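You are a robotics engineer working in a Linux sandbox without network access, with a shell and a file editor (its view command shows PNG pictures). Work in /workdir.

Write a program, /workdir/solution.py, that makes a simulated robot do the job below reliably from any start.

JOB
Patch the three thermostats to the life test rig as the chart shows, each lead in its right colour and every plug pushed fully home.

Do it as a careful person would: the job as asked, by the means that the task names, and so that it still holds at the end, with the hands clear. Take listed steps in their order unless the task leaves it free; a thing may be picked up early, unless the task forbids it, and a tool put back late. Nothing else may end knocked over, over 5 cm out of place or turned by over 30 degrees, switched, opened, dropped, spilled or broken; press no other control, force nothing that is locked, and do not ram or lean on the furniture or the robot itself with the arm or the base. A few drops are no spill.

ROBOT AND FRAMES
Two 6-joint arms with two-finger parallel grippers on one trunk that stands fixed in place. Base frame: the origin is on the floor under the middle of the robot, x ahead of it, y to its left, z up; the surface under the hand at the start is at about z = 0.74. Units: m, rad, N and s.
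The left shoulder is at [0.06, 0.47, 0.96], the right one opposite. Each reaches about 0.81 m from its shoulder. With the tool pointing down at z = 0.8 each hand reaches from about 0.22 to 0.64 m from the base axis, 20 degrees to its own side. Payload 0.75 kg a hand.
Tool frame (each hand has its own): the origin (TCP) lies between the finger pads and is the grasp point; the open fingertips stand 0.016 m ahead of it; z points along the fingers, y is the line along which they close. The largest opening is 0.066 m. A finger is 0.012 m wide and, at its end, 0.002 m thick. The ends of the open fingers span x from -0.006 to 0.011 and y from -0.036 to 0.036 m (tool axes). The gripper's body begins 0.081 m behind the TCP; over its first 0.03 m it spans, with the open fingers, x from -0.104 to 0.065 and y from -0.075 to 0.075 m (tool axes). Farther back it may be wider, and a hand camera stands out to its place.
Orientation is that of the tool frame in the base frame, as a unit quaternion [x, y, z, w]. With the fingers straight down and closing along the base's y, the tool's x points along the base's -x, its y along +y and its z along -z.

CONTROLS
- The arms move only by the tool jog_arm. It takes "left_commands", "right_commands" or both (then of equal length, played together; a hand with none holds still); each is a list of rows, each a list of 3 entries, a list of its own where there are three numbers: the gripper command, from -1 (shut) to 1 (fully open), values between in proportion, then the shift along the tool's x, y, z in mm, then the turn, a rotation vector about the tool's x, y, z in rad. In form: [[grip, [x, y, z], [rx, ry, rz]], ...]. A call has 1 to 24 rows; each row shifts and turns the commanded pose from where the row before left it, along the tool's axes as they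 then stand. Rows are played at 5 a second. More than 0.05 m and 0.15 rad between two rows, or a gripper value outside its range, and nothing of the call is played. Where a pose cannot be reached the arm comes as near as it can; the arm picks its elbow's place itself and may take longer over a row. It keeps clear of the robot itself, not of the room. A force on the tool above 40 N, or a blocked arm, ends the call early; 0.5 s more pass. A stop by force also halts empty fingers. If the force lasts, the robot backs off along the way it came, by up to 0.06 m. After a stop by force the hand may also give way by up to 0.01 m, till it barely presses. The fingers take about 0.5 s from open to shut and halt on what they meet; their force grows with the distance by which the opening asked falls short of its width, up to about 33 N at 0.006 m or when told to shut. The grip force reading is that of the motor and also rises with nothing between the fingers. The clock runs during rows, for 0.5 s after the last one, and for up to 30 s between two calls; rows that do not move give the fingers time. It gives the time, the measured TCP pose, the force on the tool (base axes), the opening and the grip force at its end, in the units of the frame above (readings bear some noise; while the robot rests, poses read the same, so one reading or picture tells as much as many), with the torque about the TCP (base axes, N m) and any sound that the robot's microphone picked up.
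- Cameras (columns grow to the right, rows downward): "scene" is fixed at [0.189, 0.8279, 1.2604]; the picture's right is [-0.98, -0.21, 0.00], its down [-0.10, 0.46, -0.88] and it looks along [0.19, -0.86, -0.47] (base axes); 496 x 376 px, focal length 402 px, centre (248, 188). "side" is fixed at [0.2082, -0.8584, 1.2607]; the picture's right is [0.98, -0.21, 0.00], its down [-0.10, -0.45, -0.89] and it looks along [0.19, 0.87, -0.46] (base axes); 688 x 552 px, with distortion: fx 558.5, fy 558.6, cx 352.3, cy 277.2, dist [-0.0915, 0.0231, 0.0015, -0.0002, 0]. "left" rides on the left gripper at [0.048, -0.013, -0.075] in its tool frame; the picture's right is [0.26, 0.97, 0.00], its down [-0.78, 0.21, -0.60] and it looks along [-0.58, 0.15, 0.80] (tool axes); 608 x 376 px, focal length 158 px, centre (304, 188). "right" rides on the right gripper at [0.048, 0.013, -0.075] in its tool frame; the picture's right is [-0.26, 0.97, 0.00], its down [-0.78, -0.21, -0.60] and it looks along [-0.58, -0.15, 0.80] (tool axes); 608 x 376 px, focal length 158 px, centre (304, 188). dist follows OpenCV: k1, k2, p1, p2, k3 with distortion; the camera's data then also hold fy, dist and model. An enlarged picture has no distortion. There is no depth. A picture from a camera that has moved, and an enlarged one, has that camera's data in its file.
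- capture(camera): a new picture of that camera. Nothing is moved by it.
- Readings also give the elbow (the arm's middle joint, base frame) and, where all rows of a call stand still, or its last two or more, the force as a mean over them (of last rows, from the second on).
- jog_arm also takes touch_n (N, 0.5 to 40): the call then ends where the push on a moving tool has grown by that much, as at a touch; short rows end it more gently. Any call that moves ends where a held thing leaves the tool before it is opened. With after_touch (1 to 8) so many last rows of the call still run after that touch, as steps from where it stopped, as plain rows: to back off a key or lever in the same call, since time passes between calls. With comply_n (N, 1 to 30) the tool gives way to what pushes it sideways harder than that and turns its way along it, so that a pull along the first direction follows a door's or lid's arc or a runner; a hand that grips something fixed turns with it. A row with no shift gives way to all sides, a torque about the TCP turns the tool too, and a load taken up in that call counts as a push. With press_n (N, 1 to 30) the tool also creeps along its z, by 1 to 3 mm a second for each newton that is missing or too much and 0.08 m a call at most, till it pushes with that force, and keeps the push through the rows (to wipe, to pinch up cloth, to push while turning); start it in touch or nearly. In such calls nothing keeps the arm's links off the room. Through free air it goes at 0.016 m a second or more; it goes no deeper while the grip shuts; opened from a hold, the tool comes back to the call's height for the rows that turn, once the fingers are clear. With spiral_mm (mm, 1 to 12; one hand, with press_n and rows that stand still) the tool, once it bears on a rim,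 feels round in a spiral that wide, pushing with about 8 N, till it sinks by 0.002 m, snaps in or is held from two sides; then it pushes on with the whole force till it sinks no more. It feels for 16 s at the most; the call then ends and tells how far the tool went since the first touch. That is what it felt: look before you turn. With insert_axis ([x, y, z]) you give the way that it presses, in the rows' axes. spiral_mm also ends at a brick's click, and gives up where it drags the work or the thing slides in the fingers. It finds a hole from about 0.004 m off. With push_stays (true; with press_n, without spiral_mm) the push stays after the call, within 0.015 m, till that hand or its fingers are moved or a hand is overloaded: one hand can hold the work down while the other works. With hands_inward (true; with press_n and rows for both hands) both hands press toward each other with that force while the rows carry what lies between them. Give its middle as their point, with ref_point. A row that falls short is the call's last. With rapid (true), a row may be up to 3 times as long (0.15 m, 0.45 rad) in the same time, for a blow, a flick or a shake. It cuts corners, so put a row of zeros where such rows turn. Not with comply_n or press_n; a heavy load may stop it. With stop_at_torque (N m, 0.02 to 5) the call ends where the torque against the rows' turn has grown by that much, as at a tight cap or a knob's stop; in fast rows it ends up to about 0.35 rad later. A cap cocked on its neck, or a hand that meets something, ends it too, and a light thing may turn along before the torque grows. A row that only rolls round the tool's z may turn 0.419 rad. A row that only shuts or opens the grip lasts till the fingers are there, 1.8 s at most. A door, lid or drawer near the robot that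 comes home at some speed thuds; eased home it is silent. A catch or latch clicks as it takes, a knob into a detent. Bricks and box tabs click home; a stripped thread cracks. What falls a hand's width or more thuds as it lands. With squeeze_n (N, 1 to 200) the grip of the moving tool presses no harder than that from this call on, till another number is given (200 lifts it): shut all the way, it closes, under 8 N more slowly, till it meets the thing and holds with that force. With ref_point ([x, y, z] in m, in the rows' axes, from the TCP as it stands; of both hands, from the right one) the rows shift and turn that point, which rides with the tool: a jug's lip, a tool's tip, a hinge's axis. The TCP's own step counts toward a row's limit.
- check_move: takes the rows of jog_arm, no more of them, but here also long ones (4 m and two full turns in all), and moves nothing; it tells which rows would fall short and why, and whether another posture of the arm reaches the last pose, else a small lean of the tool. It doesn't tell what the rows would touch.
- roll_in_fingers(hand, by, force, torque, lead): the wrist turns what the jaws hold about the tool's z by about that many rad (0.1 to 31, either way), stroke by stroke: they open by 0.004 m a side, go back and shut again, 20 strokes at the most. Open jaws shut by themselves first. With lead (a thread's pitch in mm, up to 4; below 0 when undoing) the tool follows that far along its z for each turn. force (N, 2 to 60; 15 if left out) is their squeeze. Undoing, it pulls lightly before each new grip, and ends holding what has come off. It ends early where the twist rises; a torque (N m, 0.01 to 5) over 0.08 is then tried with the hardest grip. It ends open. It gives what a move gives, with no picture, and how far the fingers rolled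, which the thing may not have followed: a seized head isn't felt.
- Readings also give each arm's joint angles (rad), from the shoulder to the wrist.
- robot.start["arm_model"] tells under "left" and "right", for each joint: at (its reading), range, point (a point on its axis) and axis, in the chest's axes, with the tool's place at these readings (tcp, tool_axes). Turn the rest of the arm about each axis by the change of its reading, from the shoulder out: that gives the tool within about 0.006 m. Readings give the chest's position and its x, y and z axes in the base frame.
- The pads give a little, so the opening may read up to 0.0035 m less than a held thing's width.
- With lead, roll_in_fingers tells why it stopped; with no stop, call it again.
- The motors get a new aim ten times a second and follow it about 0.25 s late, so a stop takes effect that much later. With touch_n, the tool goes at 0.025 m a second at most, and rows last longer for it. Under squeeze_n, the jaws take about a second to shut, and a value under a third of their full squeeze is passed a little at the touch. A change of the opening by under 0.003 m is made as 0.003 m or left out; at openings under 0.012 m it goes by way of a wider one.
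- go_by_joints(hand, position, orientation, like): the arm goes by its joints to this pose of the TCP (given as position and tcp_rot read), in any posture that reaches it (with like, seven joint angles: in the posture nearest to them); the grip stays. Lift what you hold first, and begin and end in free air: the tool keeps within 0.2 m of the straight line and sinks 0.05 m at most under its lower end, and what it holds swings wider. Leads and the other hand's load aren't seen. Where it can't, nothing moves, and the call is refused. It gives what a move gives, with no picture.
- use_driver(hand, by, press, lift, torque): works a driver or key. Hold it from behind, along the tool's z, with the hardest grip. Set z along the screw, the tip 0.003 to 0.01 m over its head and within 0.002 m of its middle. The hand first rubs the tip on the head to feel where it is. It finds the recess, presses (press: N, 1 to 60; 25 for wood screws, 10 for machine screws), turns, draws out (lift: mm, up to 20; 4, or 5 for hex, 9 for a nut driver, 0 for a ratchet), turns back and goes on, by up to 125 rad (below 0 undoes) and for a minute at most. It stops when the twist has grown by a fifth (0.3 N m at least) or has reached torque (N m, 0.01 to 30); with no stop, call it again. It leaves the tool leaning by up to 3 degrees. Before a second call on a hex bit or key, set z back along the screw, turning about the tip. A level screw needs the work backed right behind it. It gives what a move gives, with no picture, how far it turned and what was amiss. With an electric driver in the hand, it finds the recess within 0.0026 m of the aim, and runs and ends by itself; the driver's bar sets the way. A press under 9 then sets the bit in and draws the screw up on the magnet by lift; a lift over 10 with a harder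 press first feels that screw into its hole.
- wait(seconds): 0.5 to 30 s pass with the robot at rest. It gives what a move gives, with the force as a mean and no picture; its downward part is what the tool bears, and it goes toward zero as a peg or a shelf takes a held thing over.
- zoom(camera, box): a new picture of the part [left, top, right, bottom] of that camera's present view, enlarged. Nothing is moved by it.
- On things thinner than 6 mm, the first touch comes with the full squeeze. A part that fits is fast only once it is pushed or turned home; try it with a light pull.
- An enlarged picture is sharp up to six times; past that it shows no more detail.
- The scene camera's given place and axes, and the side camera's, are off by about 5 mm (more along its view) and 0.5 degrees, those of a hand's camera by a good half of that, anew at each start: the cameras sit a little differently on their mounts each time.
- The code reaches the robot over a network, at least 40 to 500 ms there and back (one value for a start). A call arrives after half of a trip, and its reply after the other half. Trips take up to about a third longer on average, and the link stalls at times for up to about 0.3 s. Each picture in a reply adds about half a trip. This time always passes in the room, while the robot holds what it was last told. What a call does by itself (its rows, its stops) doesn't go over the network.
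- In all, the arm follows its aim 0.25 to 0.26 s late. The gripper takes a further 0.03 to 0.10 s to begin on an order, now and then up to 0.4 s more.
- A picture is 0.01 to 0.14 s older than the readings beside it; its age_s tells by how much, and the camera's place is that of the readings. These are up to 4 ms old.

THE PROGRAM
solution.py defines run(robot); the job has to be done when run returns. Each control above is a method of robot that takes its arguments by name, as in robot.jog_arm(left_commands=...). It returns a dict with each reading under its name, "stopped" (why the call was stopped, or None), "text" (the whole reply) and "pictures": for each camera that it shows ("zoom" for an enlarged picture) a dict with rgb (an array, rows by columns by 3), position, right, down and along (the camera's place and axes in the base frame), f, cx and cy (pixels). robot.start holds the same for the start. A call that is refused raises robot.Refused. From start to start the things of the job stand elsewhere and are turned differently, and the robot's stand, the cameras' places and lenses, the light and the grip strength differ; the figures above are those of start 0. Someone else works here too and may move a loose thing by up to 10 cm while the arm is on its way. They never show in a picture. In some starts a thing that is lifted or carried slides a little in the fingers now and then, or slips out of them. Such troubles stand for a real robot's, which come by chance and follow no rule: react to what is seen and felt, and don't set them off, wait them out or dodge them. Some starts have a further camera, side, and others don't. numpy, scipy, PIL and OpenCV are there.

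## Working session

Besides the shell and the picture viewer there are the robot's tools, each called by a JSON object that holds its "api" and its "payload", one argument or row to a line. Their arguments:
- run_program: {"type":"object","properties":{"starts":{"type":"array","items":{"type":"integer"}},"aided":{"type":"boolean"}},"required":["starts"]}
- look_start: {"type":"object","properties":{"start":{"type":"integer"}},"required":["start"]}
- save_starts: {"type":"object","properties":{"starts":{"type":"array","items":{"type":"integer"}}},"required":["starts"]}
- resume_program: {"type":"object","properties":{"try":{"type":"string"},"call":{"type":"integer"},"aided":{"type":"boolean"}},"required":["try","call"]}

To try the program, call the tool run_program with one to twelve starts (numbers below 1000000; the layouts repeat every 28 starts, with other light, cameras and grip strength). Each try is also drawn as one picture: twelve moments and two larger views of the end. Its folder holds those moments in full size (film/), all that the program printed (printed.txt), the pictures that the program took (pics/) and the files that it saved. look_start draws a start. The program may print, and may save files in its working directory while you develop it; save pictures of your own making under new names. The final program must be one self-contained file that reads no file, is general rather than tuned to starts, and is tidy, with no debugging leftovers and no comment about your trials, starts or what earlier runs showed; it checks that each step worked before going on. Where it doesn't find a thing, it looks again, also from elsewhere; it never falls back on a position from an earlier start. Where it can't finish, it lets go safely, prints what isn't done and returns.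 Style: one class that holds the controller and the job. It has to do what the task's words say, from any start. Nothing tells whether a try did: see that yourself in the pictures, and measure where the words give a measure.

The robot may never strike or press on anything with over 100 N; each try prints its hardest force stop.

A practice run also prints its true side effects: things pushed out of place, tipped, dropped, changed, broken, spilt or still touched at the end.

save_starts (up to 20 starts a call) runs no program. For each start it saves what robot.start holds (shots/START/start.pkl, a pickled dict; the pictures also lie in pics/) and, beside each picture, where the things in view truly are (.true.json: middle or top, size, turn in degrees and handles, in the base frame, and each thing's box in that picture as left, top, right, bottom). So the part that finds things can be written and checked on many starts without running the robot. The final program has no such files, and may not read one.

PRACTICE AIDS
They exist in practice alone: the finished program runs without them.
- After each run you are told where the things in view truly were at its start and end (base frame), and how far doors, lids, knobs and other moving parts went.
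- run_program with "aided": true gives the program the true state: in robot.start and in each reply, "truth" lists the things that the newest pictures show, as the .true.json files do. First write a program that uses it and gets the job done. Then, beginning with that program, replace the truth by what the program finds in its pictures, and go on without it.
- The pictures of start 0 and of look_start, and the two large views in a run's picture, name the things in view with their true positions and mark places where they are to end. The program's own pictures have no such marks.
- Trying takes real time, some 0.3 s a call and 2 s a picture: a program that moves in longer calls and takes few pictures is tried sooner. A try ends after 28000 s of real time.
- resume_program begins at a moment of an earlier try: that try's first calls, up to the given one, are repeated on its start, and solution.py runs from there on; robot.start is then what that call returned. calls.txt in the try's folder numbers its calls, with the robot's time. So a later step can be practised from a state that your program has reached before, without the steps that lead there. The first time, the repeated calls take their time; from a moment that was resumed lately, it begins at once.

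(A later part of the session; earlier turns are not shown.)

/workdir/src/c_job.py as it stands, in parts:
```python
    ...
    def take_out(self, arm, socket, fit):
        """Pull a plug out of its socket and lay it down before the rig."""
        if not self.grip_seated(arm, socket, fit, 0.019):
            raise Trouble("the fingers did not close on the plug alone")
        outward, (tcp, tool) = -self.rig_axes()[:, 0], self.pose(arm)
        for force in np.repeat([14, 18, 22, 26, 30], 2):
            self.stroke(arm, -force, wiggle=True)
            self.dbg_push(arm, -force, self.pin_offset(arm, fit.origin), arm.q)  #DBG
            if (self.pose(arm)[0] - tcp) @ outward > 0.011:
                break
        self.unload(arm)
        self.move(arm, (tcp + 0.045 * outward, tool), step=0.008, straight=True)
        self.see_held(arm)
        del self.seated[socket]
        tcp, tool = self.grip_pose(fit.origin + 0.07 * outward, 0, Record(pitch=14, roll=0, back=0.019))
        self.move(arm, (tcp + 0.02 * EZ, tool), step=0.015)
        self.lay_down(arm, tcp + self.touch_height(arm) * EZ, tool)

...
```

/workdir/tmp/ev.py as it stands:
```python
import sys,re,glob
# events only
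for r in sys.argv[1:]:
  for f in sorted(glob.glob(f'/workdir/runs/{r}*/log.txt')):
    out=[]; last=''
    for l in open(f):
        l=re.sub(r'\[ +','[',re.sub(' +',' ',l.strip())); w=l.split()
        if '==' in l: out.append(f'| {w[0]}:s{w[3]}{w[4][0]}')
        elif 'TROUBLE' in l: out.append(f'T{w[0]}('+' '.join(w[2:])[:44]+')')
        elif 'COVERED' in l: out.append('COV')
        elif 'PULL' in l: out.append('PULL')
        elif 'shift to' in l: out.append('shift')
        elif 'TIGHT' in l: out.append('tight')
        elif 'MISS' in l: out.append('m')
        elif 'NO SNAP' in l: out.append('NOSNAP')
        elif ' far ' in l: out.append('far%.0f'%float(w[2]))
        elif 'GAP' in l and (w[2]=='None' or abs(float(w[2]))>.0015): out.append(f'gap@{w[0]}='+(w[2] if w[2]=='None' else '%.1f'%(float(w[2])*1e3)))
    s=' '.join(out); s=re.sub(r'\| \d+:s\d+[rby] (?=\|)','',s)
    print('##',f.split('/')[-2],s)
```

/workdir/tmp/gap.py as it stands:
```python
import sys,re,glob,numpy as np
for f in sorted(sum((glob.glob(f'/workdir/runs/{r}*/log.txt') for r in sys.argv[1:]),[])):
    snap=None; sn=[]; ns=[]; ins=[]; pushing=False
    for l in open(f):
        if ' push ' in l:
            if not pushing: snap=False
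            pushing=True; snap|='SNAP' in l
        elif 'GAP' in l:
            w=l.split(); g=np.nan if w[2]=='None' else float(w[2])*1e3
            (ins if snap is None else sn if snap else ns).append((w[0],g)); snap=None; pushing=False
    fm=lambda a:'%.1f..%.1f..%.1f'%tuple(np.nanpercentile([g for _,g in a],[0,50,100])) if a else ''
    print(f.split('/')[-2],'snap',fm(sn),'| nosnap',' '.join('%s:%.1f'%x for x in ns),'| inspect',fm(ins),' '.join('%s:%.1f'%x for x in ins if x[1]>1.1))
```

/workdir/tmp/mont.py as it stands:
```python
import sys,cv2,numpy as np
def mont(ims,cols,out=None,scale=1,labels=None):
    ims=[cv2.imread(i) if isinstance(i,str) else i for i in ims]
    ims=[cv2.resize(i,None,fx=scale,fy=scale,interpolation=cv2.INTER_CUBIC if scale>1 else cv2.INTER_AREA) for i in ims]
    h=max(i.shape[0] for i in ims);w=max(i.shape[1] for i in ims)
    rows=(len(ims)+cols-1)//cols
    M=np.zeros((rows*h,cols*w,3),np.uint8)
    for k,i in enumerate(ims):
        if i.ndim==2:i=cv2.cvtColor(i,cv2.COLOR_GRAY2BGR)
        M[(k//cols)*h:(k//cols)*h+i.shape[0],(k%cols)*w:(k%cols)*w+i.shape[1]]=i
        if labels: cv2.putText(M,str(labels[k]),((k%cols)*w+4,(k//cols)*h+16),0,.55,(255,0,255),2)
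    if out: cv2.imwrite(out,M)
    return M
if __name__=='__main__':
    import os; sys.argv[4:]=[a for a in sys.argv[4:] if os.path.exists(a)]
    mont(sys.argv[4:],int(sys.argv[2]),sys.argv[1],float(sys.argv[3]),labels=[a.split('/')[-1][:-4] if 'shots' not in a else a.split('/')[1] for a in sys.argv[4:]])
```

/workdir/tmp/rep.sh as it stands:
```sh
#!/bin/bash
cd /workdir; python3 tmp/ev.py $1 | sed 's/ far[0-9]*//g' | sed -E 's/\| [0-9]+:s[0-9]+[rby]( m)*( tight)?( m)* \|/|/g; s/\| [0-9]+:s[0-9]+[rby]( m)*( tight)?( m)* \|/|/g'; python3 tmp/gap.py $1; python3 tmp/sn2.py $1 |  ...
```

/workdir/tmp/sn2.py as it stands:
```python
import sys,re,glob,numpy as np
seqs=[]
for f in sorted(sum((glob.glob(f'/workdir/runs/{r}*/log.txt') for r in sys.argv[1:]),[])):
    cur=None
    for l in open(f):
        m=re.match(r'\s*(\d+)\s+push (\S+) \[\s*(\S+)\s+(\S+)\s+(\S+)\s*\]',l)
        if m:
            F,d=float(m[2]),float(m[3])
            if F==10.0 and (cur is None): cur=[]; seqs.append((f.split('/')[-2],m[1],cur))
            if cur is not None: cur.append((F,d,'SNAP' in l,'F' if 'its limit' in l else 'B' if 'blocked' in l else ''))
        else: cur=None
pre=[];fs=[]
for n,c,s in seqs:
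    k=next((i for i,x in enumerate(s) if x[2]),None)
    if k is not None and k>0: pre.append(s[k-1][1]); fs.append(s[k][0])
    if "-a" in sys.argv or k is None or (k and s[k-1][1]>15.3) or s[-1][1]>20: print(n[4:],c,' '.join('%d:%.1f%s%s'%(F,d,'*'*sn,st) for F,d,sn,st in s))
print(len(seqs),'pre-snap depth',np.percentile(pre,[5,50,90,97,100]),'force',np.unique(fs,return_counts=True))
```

```bash
cd /workdir; for d in runs/037_start*; do echo $d; awk '/TAKEOUT/{p=1} p&&!/checkpoint/{print} /TROUBLE/{p=0}' $d/log.txt | sed -E 's/\] \[[^]]*\] \[[^]]*\] \[[^]]*\]$/]/' | cut -c1-75 | head -48; done
```

```text
runs/037_start5609
 87 TAKEOUT
 89   far 9.132948074956301 [ -85.43    6.04    8.82  345.19   -2.20 -282.6
 91 regrip [-20.71  -2.05   8.69]
 93   push -14 [ 7.47  0.82 -4.91] [19.60  1.80  3.50] [0.03, -0.12, -0.33]
 94   push -14 [-64.27  49.45 -26.78] [5.30 7.30 0.30] [-0.1, 0.01, -0.03] 
 97 held [-19.73  -0.47  17.46] [ 0.02  0.70 -0.01] 0.48
101 TROUBLE forced
138 TAKEOUT
142 regrip [-20.61   1.67   9.61]
144   push -14 [ 6.00 -0.93 -4.65] [17.30  1.70  3.40] [-0.05, -0.29, -0.12
145   push -14 [-44.50  35.01 -25.03] [-5.10 -3.30 -0.40] [0.01, 0.03, -0.0
148 held [-18.72  -0.41  11.97] [ 0.11 -7.47 -0.01] 0.79
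152 TROUBLE forced
303 TAKEOUT
307 regrip [-21.99  -0.00   9.38]
309   push -14 [-42.72  40.55 -23.23] [-1.20 -0.60 -1.00] [0.07, 0.03, -0.0
312 held [-19.38  -0.26  11.23] [ 0.06 -6.29 -0.02] 0.71
316 TROUBLE forced
391 TAKEOUT
395 regrip [-19.88   1.11   9.91]
397   push -14 [12.42 -1.08 -1.60] [25.40  5.40  2.50] [0.12, -0.05, -0.15]
398   push -14 [-33.03  29.67 -20.08] [-7.90 -4.80  0.20] [0.05, -0.11, -0.
401 held [-17.82  -0.31  12.96] [ 0.30 -6.02  0.00] 0.71
405 TROUBLE forced
481 TAKEOUT
485 regrip [-21.71   1.21   7.61]
487   push -14 [12.37 -0.74 -1.79] [19.00  2.40  2.00] [0.03, -0.07, -0.25]
488   push -14 [-27.56  25.63 -22.36] [4.80 5.30 0.40] [-0.07, 0.01, -0.01]
491 held [-20.28  -0.44  11.84] [ 0.21 -5.10 -0.01] 0.63
495 TROUBLE forced
578 TAKEOUT
582 regrip [-20.51  -1.05   8.82]
584   push -14 [-42.99  42.21 -16.20] [-4.00 -5.40  0.20] [0.07, -0.05, 0.0
587 held [-19.44  -0.34  11.64] [ 0.17 -6.45 -0.02] 0.70
591 TROUBLE forced
runs/037_start5615
101 TAKEOUT
105 regrip [-24.04   2.22   3.99]
107   push -14 [-42.50 -37.05 -20.42] [  8.50 -11.50   1.10] [0.1, 0.01, 0.
110 held [-22.19  -0.12   8.08] [-0.23 -4.71 -0.01] 0.59
114 TROUBLE forced
154 TAKEOUT
158 regrip [-20.99   0.55   7.36]
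160   push -14 [12.81 -0.35 -0.69] [14.70 -2.10  1.50] [0.05, -0.36, -0.03]
161   push -14 [-47.39  37.14 -20.06] [ 1.10  2.10 -0.80] [-0.09, 0.04, -0.
164 held [-19.63  -0.11   9.37] [ 0.18 -8.42 -0.03] 0.61
168 TROUBLE forced
309 TAKEOUT
313 regrip [-23.43  -0.87   5.92]
315   push -14 [ 6.61  1.42 -5.17] [10.10 -6.50  1.10] [0.2, -0.41, 0.04] [
316   push -14 [-62.44  41.27 -26.57] [2.20 4.80 0.30] [0.15, 0.0, -0.08] [
319 held [-22.25  -0.07  11.96] [-0.11 -0.35  0.01] 0.55
323 TROUBLE forced
416 TAKEOUT
420 regrip [-20.77   0.67   6.91]
422   push -14 [ 6.46  0.37 -3.51] [16.80  2.50  1.80] [-0.01, -0.18, -0.24
423   push -14 [-43.35  30.07 -21.23] [-2.80 -2.10 -0.70] [0.05, -0.1, 0.05
426 held [-18.80  -0.07   8.46] [ 0.11 -6.95 -0.02] 0.64
430 TROUBLE forced
565 TAKEOUT
569 regrip [-21.67  -0.77   6.55]
571   push -14 [-28.41  28.49 -14.97] [ 1.20  1.90 -0.50] [-0.1, 0.13, -0.1
574 held [-19.64  -0.12   9.43] [-0.08 -5.90 -0.02] 0.60
578 TROUBLE forced
```

```bash
cd /workdir; sed -i 's/np.repeat(\[14, 18, 22, 26, 30\], 2)/np.repeat([9, 12, 15, 19, 24, 28], 2)/' src/c_job.py; python3 final.py; cp solution.py tmp/final_2.py; cp -r src tmp/src_v8; ./build.sh; cp solution.py tmp/sol_038.py
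```

```text
long lines [] lines 1557
```

{"api": "run_program", "payload": {
  "starts": [8406,8415,8418,8419,8420,8422,8423,8424,8425,8426,8427]
}}

```text
start 8406: the program ran to its end; ended at 1375 s after 956 calls; force stops 2, the hardest at 40 N; side effects: none; picture: runs/038_start8406/film.png
truly, at the start (base frame, m): red test lead middle [0.314, 0.361, 0.743]; red test plug middle [0.408, 0.324, 0.746], turned -122.0 degrees; red test plug middle [0.387, 0.292, 0.746], turned -122.0 degrees; blue test lead middle [0.367, 0.271, 0.743]; blue test plug middle [0.46, 0.232, 0.746], turned -125.0 degrees; blue test plug middle [0.439, 0.201, 0.746], turned -125.0 degrees; yellow test lead middle [0.341, 0.121, 0.743]; yellow test plug middle [0.435, 0.154, 0.746], turned -82.0 degrees; yellow test plug middle [0.441, 0.117, 0.746], turned -82.0 degrees; red test lead middle [0.312, -0.054, 0.746]; red test plug middle [0.411, -0.032, 0.747], turned -86.0 degrees; red test plug middle [0.41, -0.073, 0.746], turned -92.0 degrees; blue test lead middle [0.386, -0.066, 0.743]; blue test plug middle [0.483, -0.092, 0.746], turned -115.0 degrees; blue test plug middle [0.467, -0.127, 0.746], turned -117.0 degrees; yellow test lead middle [0.382, -0.003, 0.744]
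truly, at the end (base frame, m): red test lead middle [0.411, 0.228, 0.761]; red test plug middle [0.504, 0.294, 0.776], turned -90.0 degrees; red test plug middle [0.504, 0.178, 0.776], turned -90.0 degrees; blue test lead middle [0.412, 0.209, 0.76]; blue test plug middle [0.504, 0.258, 0.776], turned -90.0 degrees; blue test plug middle [0.504, 0.142, 0.776], turned -91.0 degrees; yellow test lead middle [0.41, 0.164, 0.764]; yellow test plug middle [0.504, 0.222, 0.776], turned -90.0 degrees; yellow test plug middle [0.504, 0.106, 0.776], turned -90.0 degrees; red test lead middle [0.41, -0.014, 0.762]; red test plug middle [0.504, 0.044, 0.776], turned -90.0 degrees; red test plug middle [0.504, -0.072, 0.776], turned -90.0 degrees; blue test lead middle [0.414, -0.044, 0.759]; blue test plug middle [0.504, -0.028, 0.776], turned -90.0 degrees; blue test plug middle [0.504, -0.108, 0.776], turned -90.0 degrees; yellow test lead middle [0.422, -0.045, 0.759]
seated 18 home 18 snapped 18 pulls 3 no snap 0 miss 4 troubles 5 shifts 2 real 1672 s

start 8415: the program ran to its end; ended at 1470 s after 1011 calls; force stops 1, the hardest at 40 N; side effects: none; picture: runs/038_start8415/film.png
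truly, at the start (base frame, m): red test lead middle [0.307, 0.291, 0.743]; red test plug middle [0.405, 0.313, 0.746], turned -89.0 degrees; red test plug middle [0.406, 0.275, 0.746], turned -89.0 degrees; blue test lead middle [0.29, 0.228, 0.743]; blue test plug middle [0.389, 0.21, 0.746], turned -111.0 degrees; blue test plug middle [0.375, 0.175, 0.746], turned -111.0 degrees; yellow test lead middle [0.39, 0.166, 0.743]; yellow test plug middle [0.489, 0.153, 0.746], turned -109.0 degrees; yellow test plug middle [0.478, 0.117, 0.746], turned -109.0 degrees; red test lead middle [0.384, -0.018, 0.743]; red test plug middle [0.484, -0.025, 0.746], turned -105.0 degrees; red test plug middle [0.474, -0.062, 0.746], turned -105.0 degrees; blue test lead middle [0.287, -0.151, 0.744]; blue test plug middle [0.373, -0.099, 0.746], turned -71.0 degrees; blue test plug middle [0.386, -0.135, 0.746], turned -70.0 degrees; yellow test lead middle [0.378, 0.045, 0.743]
truly, at the end (base frame, m): red test lead middle [0.411, 0.236, 0.76]; red test plug middle [0.504, 0.294, 0.776], turned -90.0 degrees; red test plug middle [0.504, 0.178, 0.776], turned -90.0 degrees; blue test lead middle [0.41, 0.2, 0.761]; blue test plug middle [0.504, 0.258, 0.776], turned -89.0 degrees; blue test plug middle [0.504, 0.142, 0.776], turned -90.0 degrees; yellow test lead middle [0.411, 0.163, 0.759]; yellow test plug middle [0.504, 0.222, 0.776], turned -90.0 degrees; yellow test plug middle [0.504, 0.106, 0.776], turned -90.0 degrees; red test lead middle [0.411, -0.015, 0.759]; red test plug middle [0.504, 0.044, 0.776], turned -90.0 degrees; red test plug middle [0.504, -0.072, 0.776], turned -90.0 degrees; blue test lead middle [0.41, -0.054, 0.762]; blue test plug middle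 [0.504, -0.028, 0.776], turned -90.0 degrees; blue test plug middle [0.504, -0.108, 0.776], turned -90.0 degrees; yellow test lead middle [0.42, -0.068, 0.766]
seated 18 home 18 snapped 18 pulls 5 no snap 0 miss 1 troubles 3 shifts 5 real 1761 s

start 8418: the program ran to its end; ended at 1285 s after 989 calls; force stops 0; side effects: none; picture: runs/038_start8418/film.png
truly, at the start (base frame, m): red test lead middle [0.456, 0.246, 0.743]; red test plug middle [0.55, 0.281, 0.746], turned -80.0 degrees; red test plug middle [0.556, 0.244, 0.746], turned -81.0 degrees; blue test lead middle [0.388, 0.146, 0.743]; blue test plug middle [0.484, 0.116, 0.746], turned -119.0 degrees; blue test plug middle [0.465, 0.082, 0.746], turned -119.0 degrees; yellow test lead middle [0.379, 0.024, 0.743]; yellow test plug middle [0.479, 0.028, 0.746], turned -99.0 degrees; yellow test plug middle [0.473, -0.009, 0.746], turned -99.0 degrees; red test lead middle [0.303, -0.097, 0.743]; red test plug middle [0.393, -0.14, 0.746], turned -126.0 degrees; red test plug middle [0.371, -0.171, 0.746], turned -126.0 degrees; blue test lead middle [0.3, -0.252, 0.743]; blue test plug middle [0.397, -0.225, 0.746], turned -85.0 degrees; blue test plug middle [0.4, -0.263, 0.746], turned -85.0 degrees; yellow test lead middle [0.386, -0.112, 0.747]
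truly, at the end (base frame, m): red test lead middle [0.41, 0.136, 0.761]; red test plug middle [0.504, 0.194, 0.776], turned -90.0 degrees; red test plug middle [0.504, 0.078, 0.776], turned -90.0 degrees; blue test lead middle [0.41, 0.101, 0.759]; blue test plug middle [0.504, 0.158, 0.776], turned -90.0 degrees; blue test plug middle [0.504, 0.042, 0.776], turned -90.0 degrees; yellow test lead middle [0.419, 0.064, 0.766]; yellow test plug middle [0.504, 0.006, 0.776], turned -90.0 degrees; yellow test plug middle [0.504, 0.122, 0.776], turned -90.0 degrees; red test lead middle [0.41, -0.114, 0.762]; red test plug middle [0.504, -0.056, 0.776], turned -90.0 degrees; red test plug middle [0.504, -0.172, 0.776], turned -90.0 degrees; blue test lead middle [0.408, -0.168, 0.759]; blue test plug middle [0.504, -0.128, 0.776], turned -90.0 degrees; blue test plug middle [0.504, -0.208, 0.776], turned -90.0 degrees; yellow test lead middle [0.415, -0.171, 0.761]
seated 18 home 18 snapped 18 pulls 3 no snap 0 miss 18 troubles 1 shifts 3 real 1469 s

start 8419: the program ran to its end; ended at 996 s after 843 calls; force stops 6, the hardest at 40 N; side effects: none; picture: runs/038_start8419/film.png
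truly, at the start (base frame, m): red test lead middle [0.28, 0.181, 0.743]; red test plug middle [0.35, 0.252, 0.746], turned -55.0 degrees; red test plug middle [0.372, 0.221, 0.746], turned -55.0 degrees; blue test lead middle [0.371, 0.213, 0.744]; blue test plug middle [0.47, 0.235, 0.746], turned -95.0 degrees; blue test plug middle [0.467, 0.197, 0.746], turned -95.0 degrees; yellow test lead middle [0.39, 0.114, 0.743]; yellow test plug middle [0.487, 0.089, 0.746], turned -116.0 degrees; yellow test plug middle [0.47, 0.055, 0.746], turned -116.0 degrees; red test lead middle [0.296, -0.118, 0.743]; red test plug middle [0.388, -0.08, 0.746], turned -78.0 degrees; red test plug middle [0.396, -0.117, 0.746], turned -78.0 degrees; blue test lead middle [0.316, -0.183, 0.743]; blue test plug middle [0.415, -0.165, 0.746], turned -91.0 degrees; blue test plug middle [0.414, -0.203, 0.746], turned -91.0 degrees; yellow test lead middle [0.38, -0.03, 0.743]
truly, at the end (base frame, m): red test lead middle [0.41, 0.185, 0.761]; red test plug middle [0.504, 0.244, 0.776], turned -89.0 degrees; red test plug middle [0.504, 0.128, 0.776], turned -90.0 degrees; blue test lead middle [0.41, 0.145, 0.76]; blue test plug middle [0.504, 0.208, 0.776], turned -90.0 degrees; blue test plug middle [0.504, 0.092, 0.776], turned -90.0 degrees; yellow test lead middle [0.411, 0.114, 0.759]; yellow test plug middle [0.504, 0.172, 0.776], turned -90.0 degrees; yellow test plug middle [0.504, 0.056, 0.776], turned -90.0 degrees; red test lead middle [0.411, -0.064, 0.759]; red test plug middle [0.504, -0.006, 0.776], turned -90.0 degrees; red test plug middle [0.504, -0.122, 0.776], turned -90.0 degrees; blue test lead middle [0.408, -0.118, 0.76]; blue test plug middle [0.504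, -0.078, 0.776], turned -90.0 degrees; blue test plug middle [0.504, -0.158, 0.776], turned -90.0 degrees; yellow test lead middle [0.414, -0.114, 0.765]
seated 18 home 18 snapped 18 pulls 1 no snap 0 miss 10 troubles 0 shifts 0 real 1234 s

start 8420: the program ran to its end; ended at 1467 s after 893 calls; force stops 0; side effects: none; picture: runs/038_start8420/film.png
truly, at the start (base frame, m): red test lead middle [0.394, 0.262, 0.743]; red test plug middle [0.485, 0.303, 0.746], turned -77.0 degrees; red test plug middle [0.494, 0.266, 0.746], turned -77.0 degrees; blue test lead middle [0.437, 0.186, 0.743]; blue test plug middle [0.532, 0.219, 0.746], turned -82.0 degrees; blue test plug middle [0.537, 0.182, 0.746], turned -82.0 degrees; yellow test lead middle [0.321, 0.142, 0.743]; yellow test plug middle [0.421, 0.138, 0.746], turned -103.0 degrees; yellow test plug middle [0.412, 0.101, 0.746], turned -103.0 degrees; red test lead middle [0.384, -0.067, 0.743]; red test plug middle [0.48, -0.038, 0.746], turned -84.0 degrees; red test plug middle [0.484, -0.076, 0.746], turned -84.0 degrees; blue test lead middle [0.35, -0.148, 0.743]; blue test plug middle [0.449, -0.131, 0.746], turned -91.0 degrees; blue test plug middle [0.448, -0.169, 0.746], turned -91.0 degrees; yellow test lead middle [0.403, 0.079, 0.743]
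truly, at the end (base frame, m): red test lead middle [0.46, 0.236, 0.761]; red test plug middle [0.554, 0.294, 0.776], turned -90.0 degrees; red test plug middle [0.554, 0.178, 0.776], turned -90.0 degrees; blue test lead middle [0.461, 0.198, 0.759]; blue test plug middle [0.554, 0.258, 0.776], turned -90.0 degrees; blue test plug middle [0.554, 0.142, 0.776], turned -90.0 degrees; yellow test lead middle [0.461, 0.168, 0.762]; yellow test plug middle [0.554, 0.222, 0.776], turned -90.0 degrees; yellow test plug middle [0.554, 0.106, 0.776], turned -90.0 degrees; red test lead middle [0.461, -0.013, 0.759]; red test plug middle [0.554, 0.044, 0.776], turned -91.0 degrees; red test plug middle [0.554, -0.072, 0.776], turned -90.0 degrees; blue test lead middle [0.458, -0.067, 0.76]; blue test plug middle [0.554, -0.028, 0.776], turned -90.0 degrees; blue test plug middle [0.554, -0.108, 0.776], turned -90.0 degrees; yellow test lead middle [0.471, -0.08, 0.765]
seated 18 home 18 snapped 18 pulls 1 no snap 0 miss 7 troubles 2 shifts 3 real 1488 s

start 8422: the program ran to its end; ended at 1173 s after 899 calls; force stops 2, the hardest at 40 N; side effects: none; picture: runs/038_start8422/film.png
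truly, at the start (base frame, m): red test lead middle [0.312, 0.312, 0.743]; red test plug middle [0.413, 0.317, 0.746], turned -98.0 degrees; red test plug middle [0.407, 0.28, 0.746], turned -98.0 degrees; blue test lead middle [0.283, 0.236, 0.743]; blue test plug middle [0.384, 0.236, 0.746], turned -101.0 degrees; blue test plug middle [0.376, 0.199, 0.746], turned -101.0 degrees; yellow test lead middle [0.346, 0.161, 0.743]; yellow test plug middle [0.445, 0.143, 0.746], turned -112.0 degrees; yellow test plug middle [0.431, 0.107, 0.746], turned -112.0 degrees; red test lead middle [0.379, -0.029, 0.743]; red test plug middle [0.48, -0.034, 0.746], turned -103.0 degrees; red test plug middle [0.471, -0.071, 0.746], turned -103.0 degrees; blue test lead middle [0.359, -0.169, 0.743]; blue test plug middle [0.447, -0.119, 0.746], turned -71.0 degrees; blue test plug middle [0.458, -0.155, 0.746], turned -71.0 degrees; yellow test lead middle [0.353, 0.048, 0.743]
truly, at the end (base frame, m): red test lead middle [0.41, 0.235, 0.762]; red test plug middle [0.504, 0.294, 0.776], turned -90.0 degrees; red test plug middle [0.504, 0.178, 0.776], turned -90.0 degrees; blue test lead middle [0.41, 0.2, 0.76]; blue test plug middle [0.504, 0.258, 0.776], turned -90.0 degrees; blue test plug middle [0.504, 0.142, 0.776], turned -90.0 degrees; yellow test lead middle [0.411, 0.164, 0.759]; yellow test plug middle [0.504, 0.222, 0.776], turned -90.0 degrees; yellow test plug middle [0.504, 0.106, 0.776], turned -90.0 degrees; red test lead middle [0.411, -0.019, 0.76]; red test plug middle [0.504, 0.044, 0.776], turned -90.0 degrees; red test plug middle [0.504, -0.072, 0.776], turned -90.0 degrees; blue test lead middle [0.407, -0.068, 0.764]; blue test plug middle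 [0.504, -0.028, 0.776], turned -90.0 degrees; blue test plug middle [0.504, -0.108, 0.776], turned -90.0 degrees; yellow test lead middle [0.419, -0.05, 0.764]
seated 18 home 18 snapped 18 pulls 3 no snap 0 miss 6 troubles 2 shifts 1 real 1357 s

start 8423: the program ran to its end; ended at 1048 s after 873 calls; force stops 6, the hardest at 40 N; side effects: none; picture: runs/038_start8423/film.png
truly, at the start (base frame, m): red test lead middle [0.382, 0.288, 0.743]; red test plug middle [0.482, 0.274, 0.746], turned -109.0 degrees; red test plug middle [0.469, 0.238, 0.746], turned -109.0 degrees; blue test lead middle [0.427, 0.149, 0.743]; blue test plug middle [0.525, 0.174, 0.746], turned -87.0 degrees; blue test plug middle [0.527, 0.136, 0.746], turned -87.0 degrees; yellow test lead middle [0.397, 0.068, 0.743]; yellow test plug middle [0.497, 0.082, 0.746], turned -93.0 degrees; yellow test plug middle [0.495, 0.044, 0.746], turned -93.0 degrees; red test lead middle [0.372, -0.075, 0.743]; red test plug middle [0.472, -0.079, 0.746], turned -103.0 degrees; red test plug middle [0.464, -0.116, 0.746], turned -103.0 degrees; blue test lead middle [0.431, -0.204, 0.743]; blue test plug middle [0.522, -0.16, 0.746], turned -76.0 degrees; blue test plug middle [0.532, -0.197, 0.746], turned -76.0 degrees; yellow test lead middle [0.394, 0.011, 0.743]
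truly, at the end (base frame, m): red test lead middle [0.46, 0.186, 0.761]; red test plug middle [0.554, 0.244, 0.776], turned -90.0 degrees; red test plug middle [0.554, 0.128, 0.776], turned -90.0 degrees; blue test lead middle [0.461, 0.152, 0.759]; blue test plug middle [0.554, 0.208, 0.776], turned -90.0 degrees; blue test plug middle [0.554, 0.092, 0.776], turned -90.0 degrees; yellow test lead middle [0.46, 0.114, 0.762]; yellow test plug middle [0.554, 0.172, 0.776], turned -90.0 degrees; yellow test plug middle [0.554, 0.056, 0.776], turned -90.0 degrees; red test lead middle [0.464, -0.068, 0.755]; red test plug middle [0.554, -0.006, 0.776], turned -90.0 degrees; red test plug middle [0.554, -0.122, 0.776], turned -90.0 degrees; blue test lead middle [0.458, -0.117, 0.759]; blue test plug middle [0.554, -0.078, 0.776], turned -90.0 degrees; blue test plug middle [0.553, -0.158, 0.776], turned -90.0 degrees; yellow test lead middle [0.464, -0.115, 0.763]
seated 18 home 18 snapped 18 pulls 1 no snap 0 miss 5 troubles 2 shifts 1 real 1248 s

start 8424: the program ran to its end; ended at 1382 s after 882 calls; force stops 1, the hardest at 40 N; side effects: none; picture: runs/038_start8424/film.png
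truly, at the start (base frame, m): red test lead middle [0.345, 0.286, 0.743]; red test plug middle [0.445, 0.289, 0.746], turned -99.0 degrees; red test plug middle [0.44, 0.252, 0.746], turned -99.0 degrees; blue test lead middle [0.287, 0.215, 0.743]; blue test plug middle [0.388, 0.208, 0.746], turned -105.0 degrees; blue test plug middle [0.378, 0.171, 0.746], turned -105.0 degrees; yellow test lead middle [0.384, 0.154, 0.743]; yellow test plug middle [0.484, 0.165, 0.746], turned -119.0 degrees; yellow test plug middle [0.466, 0.132, 0.746], turned -119.0 degrees; red test lead middle [0.382, -0.039, 0.744]; red test plug middle [0.478, -0.035, 0.746], turned -98.0 degrees; red test plug middle [0.481, -0.069, 0.746], turned -99.0 degrees; blue test lead middle [0.374, -0.136, 0.743]; blue test plug middle [0.474, -0.121, 0.746], turned -92.0 degrees; blue test plug middle [0.472, -0.159, 0.746], turned -92.0 degrees; yellow test lead middle [0.372, 0.011, 0.744]
truly, at the end (base frame, m): red test lead middle [0.411, 0.236, 0.76]; red test plug middle [0.504, 0.294, 0.776], turned -90.0 degrees; red test plug middle [0.504, 0.178, 0.776], turned -90.0 degrees; blue test lead middle [0.41, 0.2, 0.761]; blue test plug middle [0.504, 0.258, 0.776], turned -89.0 degrees; blue test plug middle [0.504, 0.142, 0.776], turned -90.0 degrees; yellow test lead middle [0.417, 0.147, 0.759]; yellow test plug middle [0.504, 0.222, 0.776], turned -90.0 degrees; yellow test plug middle [0.504, 0.106, 0.776], turned -90.0 degrees; red test lead middle [0.424, -0.017, 0.764]; red test plug middle [0.504, 0.044, 0.776], turned 90.0 degrees; red test plug middle [0.504, -0.072, 0.776], turned 90.0 degrees; blue test lead middle [0.408, -0.069, 0.761]; blue test plug middle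 [0.504, -0.028, 0.776], turned -90.0 degrees; blue test plug middle [0.504, -0.108, 0.776], turned -90.0 degrees; yellow test lead middle [0.415, -0.067, 0.761]
seated 18 home 18 snapped 18 pulls 1 no snap 0 miss 11 troubles 0 shifts 2 real 1459 s

start 8425: the program ran to its end; ended at 1473 s after 1210 calls; force stops 1, the hardest at 40 N; side effects: none; picture: runs/038_start8425/film.png
truly, at the start (base frame, m): red test lead middle [0.324, 0.235, 0.743]; red test plug middle [0.422, 0.258, 0.746], turned -88.0 degrees; red test plug middle [0.423, 0.22, 0.746], turned -88.0 degrees; blue test lead middle [0.248, 0.107, 0.743]; blue test plug middle [0.316, 0.182, 0.746], turned -53.0 degrees; blue test plug middle [0.337, 0.151, 0.746], turned -54.0 degrees; yellow test lead middle [0.272, 0.04, 0.743]; yellow test plug middle [0.355, 0.095, 0.746], turned -64.0 degrees; yellow test plug middle [0.368, 0.066, 0.746], turned -69.0 degrees; red test lead middle [0.332, -0.126, 0.744]; red test plug middle [0.428, -0.092, 0.746], turned -79.0 degrees; red test plug middle [0.43, -0.13, 0.746], turned -80.0 degrees; blue test lead middle [0.246, -0.159, 0.745]; blue test plug middle [0.347, -0.138, 0.747], turned -84.0 degrees; blue test plug middle [0.342, -0.182, 0.746], turned -93.0 degrees; yellow test lead middle [0.282, -0.025, 0.743]
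truly, at the end (base frame, m): red test lead middle [0.36, 0.184, 0.761]; red test plug middle [0.454, 0.244, 0.776], turned -90.0 degrees; red test plug middle [0.454, 0.128, 0.776], turned -90.0 degrees; blue test lead middle [0.36, 0.151, 0.76]; blue test plug middle [0.454, 0.208, 0.776], turned -90.0 degrees; blue test plug middle [0.454, 0.092, 0.776], turned -90.0 degrees; yellow test lead middle [0.36, 0.114, 0.762]; yellow test plug middle [0.454, 0.172, 0.776], turned -90.0 degrees; yellow test plug middle [0.454, 0.056, 0.776], turned -90.0 degrees; red test lead middle [0.388, -0.063, 0.763]; red test plug middle [0.454, -0.122, 0.776], turned 133.0 degrees; red test plug middle [0.454, -0.006, 0.776], turned -90.0 degrees; blue test lead middle [0.364, -0.105, 0.754]; blue test plug middle [0.454, -0.078, 0.776], turned -90.0 degrees; blue test plug middle [0.454, -0.158, 0.776], turned -90.0 degrees; yellow test lead middle [0.366, -0.118, 0.758]
seated 18 home 18 snapped 18 pulls 7 no snap 0 miss 2 troubles 14 shifts 4 real 2039 s

start 8426: the program ran to its end; ended at 1444 s after 1029 calls; force stops 7, the hardest at 48 N; side effects: none; picture: runs/038_start8426/film.png
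truly, at the start (base frame, m): red test lead middle [0.343, 0.266, 0.743]; red test plug middle [0.441, 0.288, 0.746], turned -88.0 degrees; red test plug middle [0.442, 0.25, 0.746], turned -88.0 degrees; blue test lead middle [0.439, 0.174, 0.746]; blue test plug middle [0.516, 0.23, 0.746], turned -54.0 degrees; blue test plug middle [0.538, 0.199, 0.746], turned -54.0 degrees; yellow test lead middle [0.354, 0.158, 0.743]; yellow test plug middle [0.453, 0.145, 0.746], turned -109.0 degrees; yellow test plug middle [0.441, 0.109, 0.746], turned -109.0 degrees; red test lead middle [0.374, -0.04, 0.744]; red test plug middle [0.473, -0.039, 0.746], turned -99.0 degrees; red test plug middle [0.469, -0.076, 0.746], turned -101.0 degrees; blue test lead middle [0.4, -0.153, 0.743]; blue test plug middle [0.494, -0.116, 0.746], turned -79.0 degrees; blue test plug middle [0.501, -0.154, 0.746], turned -79.0 degrees; yellow test lead middle [0.348, 0.008, 0.744]
truly, at the end (base frame, m): red test lead middle [0.472, 0.214, 0.76]; red test plug middle [0.554, 0.294, 0.776], turned -90.0 degrees; red test plug middle [0.554, 0.178, 0.776], turned -90.0 degrees; blue test lead middle [0.468, 0.184, 0.763]; blue test plug middle [0.554, 0.142, 0.776], turned 90.0 degrees; blue test plug middle [0.554, 0.258, 0.776], turned 90.0 degrees; yellow test lead middle [0.483, 0.164, 0.767]; yellow test plug middle [0.554, 0.222, 0.776], turned -90.0 degrees; yellow test plug middle [0.554, 0.106, 0.776], turned -90.0 degrees; red test lead middle [0.463, -0.027, 0.765]; red test plug middle [0.554, -0.072, 0.776], turned 90.0 degrees; red test plug middle [0.553, 0.044, 0.776], turned 90.0 degrees; blue test lead middle [0.466, -0.055, 0.764]; blue test plug middle [0.554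, -0.028, 0.776], turned -89.0 degrees; blue test plug middle [0.554, -0.108, 0.776], turned -90.0 degrees; yellow test lead middle [0.466, -0.058, 0.767]
seated 18 home 18 snapped 18 pulls 5 no snap 1 miss 3 troubles 8 shifts 3 real 1831 s

start 8427: the program ran to its end; ended at 1220 s after 875 calls; force stops 0; side effects: none; picture: runs/038_start8427/film.png
truly, at the start (base frame, m): red test lead middle [0.3, 0.293, 0.743]; red test plug middle [0.4, 0.303, 0.746], turned -95.0 degrees; red test plug middle [0.396, 0.265, 0.746], turned -95.0 degrees; blue test lead middle [0.385, 0.25, 0.743]; blue test plug middle [0.487, 0.248, 0.746], turned -122.0 degrees; blue test plug middle [0.467, 0.216, 0.746], turned -122.0 degrees; yellow test lead middle [0.373, 0.101, 0.743]; yellow test plug middle [0.453, 0.151, 0.746], turned -57.0 degrees; yellow test plug middle [0.473, 0.119, 0.746], turned -57.0 degrees; red test lead middle [0.388, -0.047, 0.743]; red test plug middle [0.488, -0.043, 0.746], turned -98.0 degrees; red test plug middle [0.483, -0.08, 0.746], turned -98.0 degrees; blue test lead middle [0.313, -0.132, 0.743]; blue test plug middle [0.414, -0.125, 0.746], turned -97.0 degrees; blue test plug middle [0.409, -0.163, 0.746], turned -97.0 degrees; yellow test lead middle [0.296, 0.054, 0.743]
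truly, at the end (base frame, m): red test lead middle [0.413, 0.222, 0.761]; red test plug middle [0.504, 0.294, 0.776], turned -90.0 degrees; red test plug middle [0.504, 0.178, 0.776], turned -90.0 degrees; blue test lead middle [0.415, 0.197, 0.76]; blue test plug middle [0.504, 0.258, 0.776], turned -90.0 degrees; blue test plug middle [0.504, 0.142, 0.776], turned -90.0 degrees; yellow test lead middle [0.411, 0.172, 0.764]; yellow test plug middle [0.503, 0.222, 0.776], turned -90.0 degrees; yellow test plug middle [0.504, 0.106, 0.776], turned -89.0 degrees; red test lead middle [0.411, -0.015, 0.759]; red test plug middle [0.504, 0.044, 0.776], turned -90.0 degrees; red test plug middle [0.504, -0.072, 0.776], turned -90.0 degrees; blue test lead middle [0.408, -0.067, 0.76]; blue test plug middle [0.504, -0.028, 0.776], turned -90.0 degrees; blue test plug middle [0.504, -0.108, 0.776], turned -90.0 degrees; yellow test lead middle [0.414, -0.069, 0.764]
seated 18 home 18 snapped 18 pulls 3 no snap 0 miss 3 troubles 1 shifts 1 real 1335 s
```

```bash
cd /workdir; bash tmp/rep.sh 038
```

```text
## 038_start8406 | 500:s11y shift | 598:s6r shift tight | 668:s10b tight T706(no lead of the right colour is to be seen) T712(no lead of the right colour is to be seen) | 718:s6r PULL T733(stopped in row 13 (left hand): the force on ) | 740:s6r COV PULL | 763:s6r tight T775(a finger stands on something beside the plug) | 781:s6r tight T793(a finger stands on something beside the plug) | 800:s6r PULL | 857:s6r m m
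## 038_start8415 | 43:s3r shift | 68:s1b COV PULL | 231:s1b COV PULL | 442:s14y COV PULL | 499:s13r shift COV T501(the lead cannot be pulled clear) | 507:s13r shift | 603:s6r shift | 743:s10b tight T760(stopped in row 12 (right hand): the force on) | 772:s10b COV PULL T788(stopped in row 6 (right hand): the force on ) | 794:s10b PULL | 850:s11y shift | 918:s7y tight
## 038_start8418 | 43:s3r PULL | 104:s4b shift | 166:s2y shift | 370:s17y shift | 596:s12b m | 638:s6r COV PULL | 753:s8b COV PULL | 809:s10b T844(no lead of the right colour is to be seen) | 884:s6r m m m
## 038_start8419 | 626:s7y m | 664:s6r COV PULL | 741:s9r tight m m
## 038_start8420 | 347:s16b PULL | 403:s12b T438(no lead of the right colour is to be seen) | 518:s6r shift | 653:s10b T691(no lead of the right colour is to be seen) | 697:s11y shift | 723:s11y shift | 795:s7y m m
## 038_start8422 | 118:s4b COV PULL | 406:s12b m T446(no lead of the right colour is to be seen) T452(no lead of the right colour is to be seen) | 458:s13r PULL | 554:s11y shift | 746:s8b COV PULL | 806:s10b
## 038_start8423 | 282:s16b shift | 531:s6r m | 721:s7y tight T733(a finger stands on something beside the plug) | 739:s7y tight T751(a finger stands on something beside the plug) | 757:s7y PULL | 776:s7y m
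## 038_start8424 | 198:s1b COV PULL | 528:s11y shift | 553:s11y shift | 702:s9r m m | 791:s10b
## 038_start8425 | 154:s4b COV PULL | 329:s16b shift | 465:s15r shift | 527:s14y T563(the other end of the lead is not to be seen) T569(the other end of the lead is not to be seen) | 575:s17y PULL | 680:s10b shift | 858:s9r shift tight T882(stopped in row 7 (right hand): the force on ) | 888:s9r PULL T908(the other end of the lead is not to be seen) | 914:s9r PULL T928(stopped in row 10 (right hand): the force on) | 934:s9r T936(the plug is not where it was) | 942:s9r T944(the plug is not where it was) | 950:s9r PULL T963(stopped in row 6 (right hand): the force on ) | 969:s9r T971(the plug is not where it was) | 977:s9r T979(the plug is not where it was) | 985:s9r PULL T999(stopped in row 6 (right hand): the force on ) | 1005:s9r T1007(the plug is not where it was) gap@1035=1.6 | 1079:s9r T1085(the plug is not where it was) | 1091:s9r T1093(the plug is not where it was) | 1099:s9r PULL | 1118:s9r
## 038_start8426 | 43:s3r shift | 217:s4b tight T256(the other end of the lead is not to be seen) T262(the other end of the lead is not to be seen) | 268:s1b PULL | 333:s17y shift T346(the plug does not sit well in the fingers) | 355:s17y shift | 608:s8b tight T619(a finger stands on something beside the plug) | 625:s9r NOSNAP gap@661=3.6 | 828:s7y PULL | 846:s7y PULL | 864:s7y tight T876(a finger stands on something beside the plug) | 882:s7y PULL T896(stopped in row 8 (right hand): the force on ) | 902:s7y PULL T916(the right hand is held up on its way) T918(stopped in row 4 (right hand): the force on ) | 924:s7y tight m m
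## 038_start8427 | 188:s2y COV PULL | 509:s8b shift | 606:s6r T616(a finger stands on something beside the plug) | 702:s11y COV PULL | 724:s11y COV PULL | 782:s7y
038_start8406 snap -0.2..0.2..0.7 | nosnap  | inspect -0.3..0.4..0.8 
038_start8415 snap -0.5..0.2..0.7 | nosnap  | inspect -0.1..0.3..0.9 
038_start8418 snap 0.1..0.4..0.8 | nosnap  | inspect -0.3..0.5..0.7 
038_start8419 snap -0.5..0.3..0.9 | nosnap  | inspect -0.1..0.6..1.1 808:1.1
038_start8420 snap -0.4..0.1..0.8 | nosnap  | inspect -0.2..0.4..0.8 
038_start8422 snap -0.2..0.3..0.8 | nosnap  | inspect -0.2..0.5..1.1 
038_start8423 snap -0.1..0.4..1.5 | nosnap  | inspect -0.2..0.4..0.8 
038_start8424 snap -0.3..0.3..1.0 | nosnap  | inspect -0.3..0.2..0.9 
038_start8425 snap -0.5..0.4..1.1 | nosnap 1048:0.9 1069:0.9 | inspect -0.4..0.4..1.6 1035:1.6 1054:1.4 1185:1.1 1189:1.2
038_start8426 snap -0.2..0.4..0.7 | nosnap 661:3.6 | inspect -0.2..0.5..1.2 984:1.1 1008:1.2
038_start8427 snap -0.3..0.1..0.7 | nosnap  | inspect -0.4..0.1..0.6 
200 pre-snap depth [11.07  13.09  14.83  15.218 16.11 ] force (array([10., 14., 18., 22., 26., 30.]), array([ 10, 146,  23,   9,   2,   1]))
```

```bash
cd /workdir; python3 tmp/mont.py tmp/m.png 2 0.6 runs/038_start*/end.jpg; cp tmp/final_2.py solution.py; python3 -c "import solution"
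```

```text
(no output)
```

View /workdir/tmp/m.png

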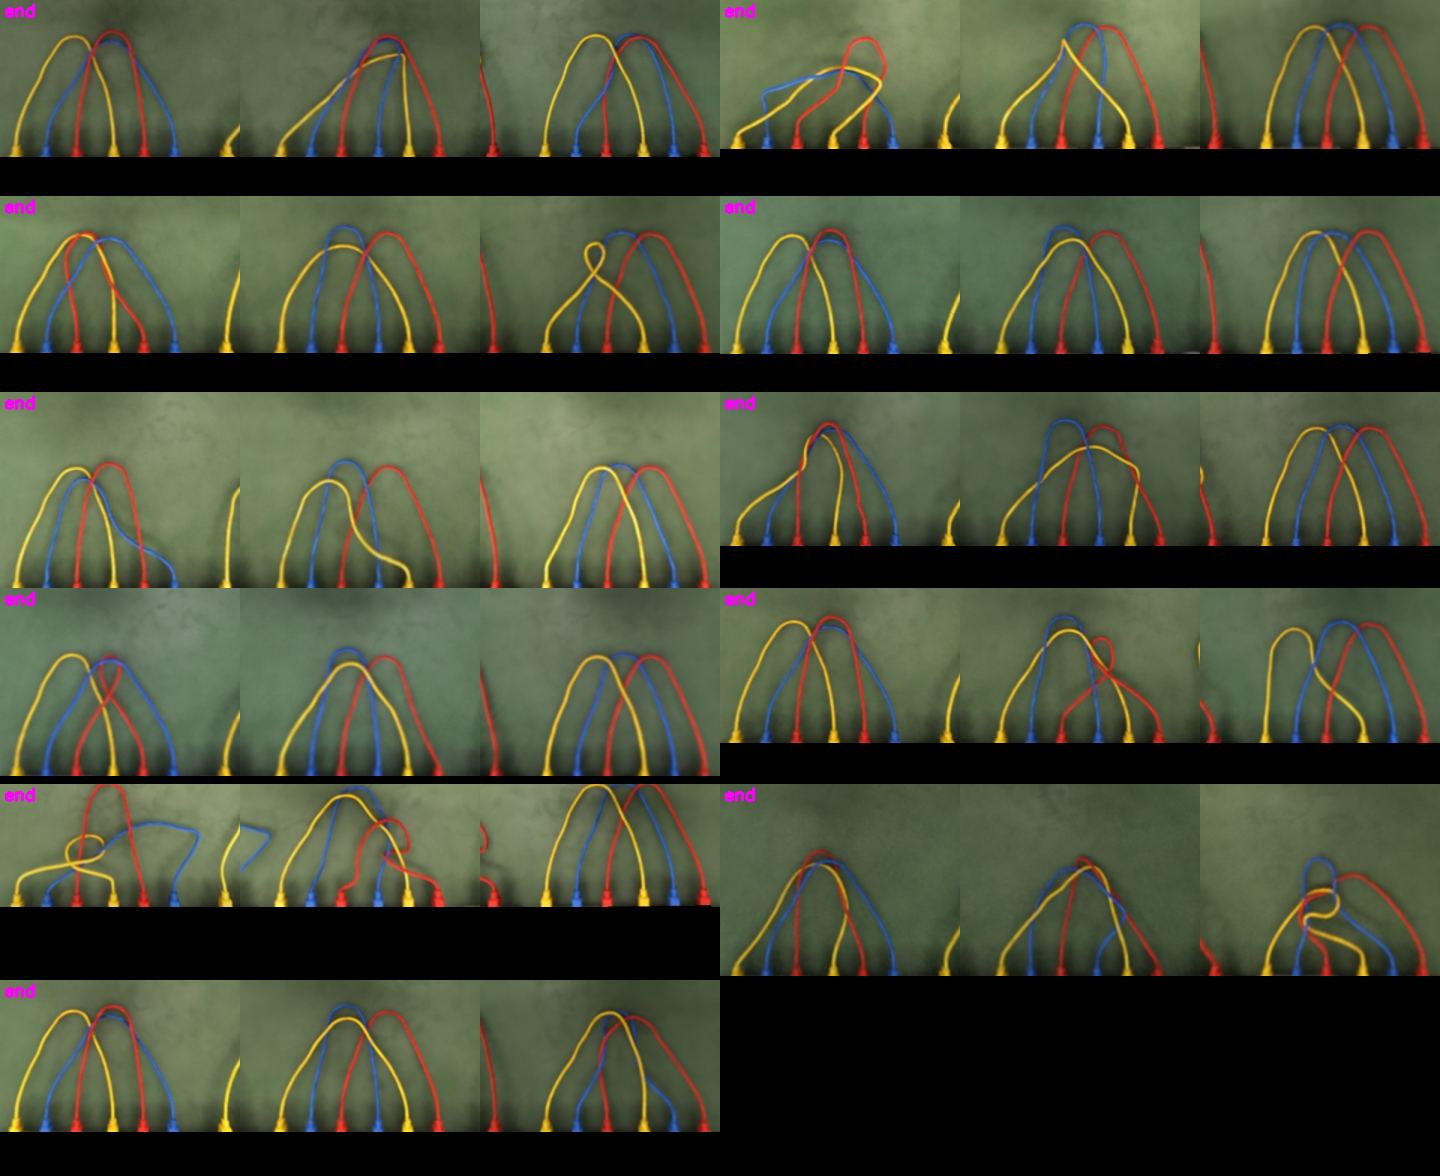

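```bash
cd /workdir && cmp solution.py tmp/final_2.py && echo same && wc solution.py && python3 -m pyflakes solution.py; grep -n "DBG\|truth\|open(" solution.py | head; ls runs | sed 's/.*_start//' | sort -n | uniq | tr '\n' ' '
```

```text
same
 1557 10294 83413 solution.py
0 1 2 3 4 5 6 7 8 9 10 11 12 13 14 15 16 17 18 19 20 21 22 23 24 25 26 27 280 281 282 283 285 288 293 297 301 5600 5601 5604 5606 5607 5609 5610 5611 5612 5614 5615 5616 8406 8415 8418 8419 8420 8422 8423 8424 8425 8426 8427 
python3.13: No module named pyflakes
```

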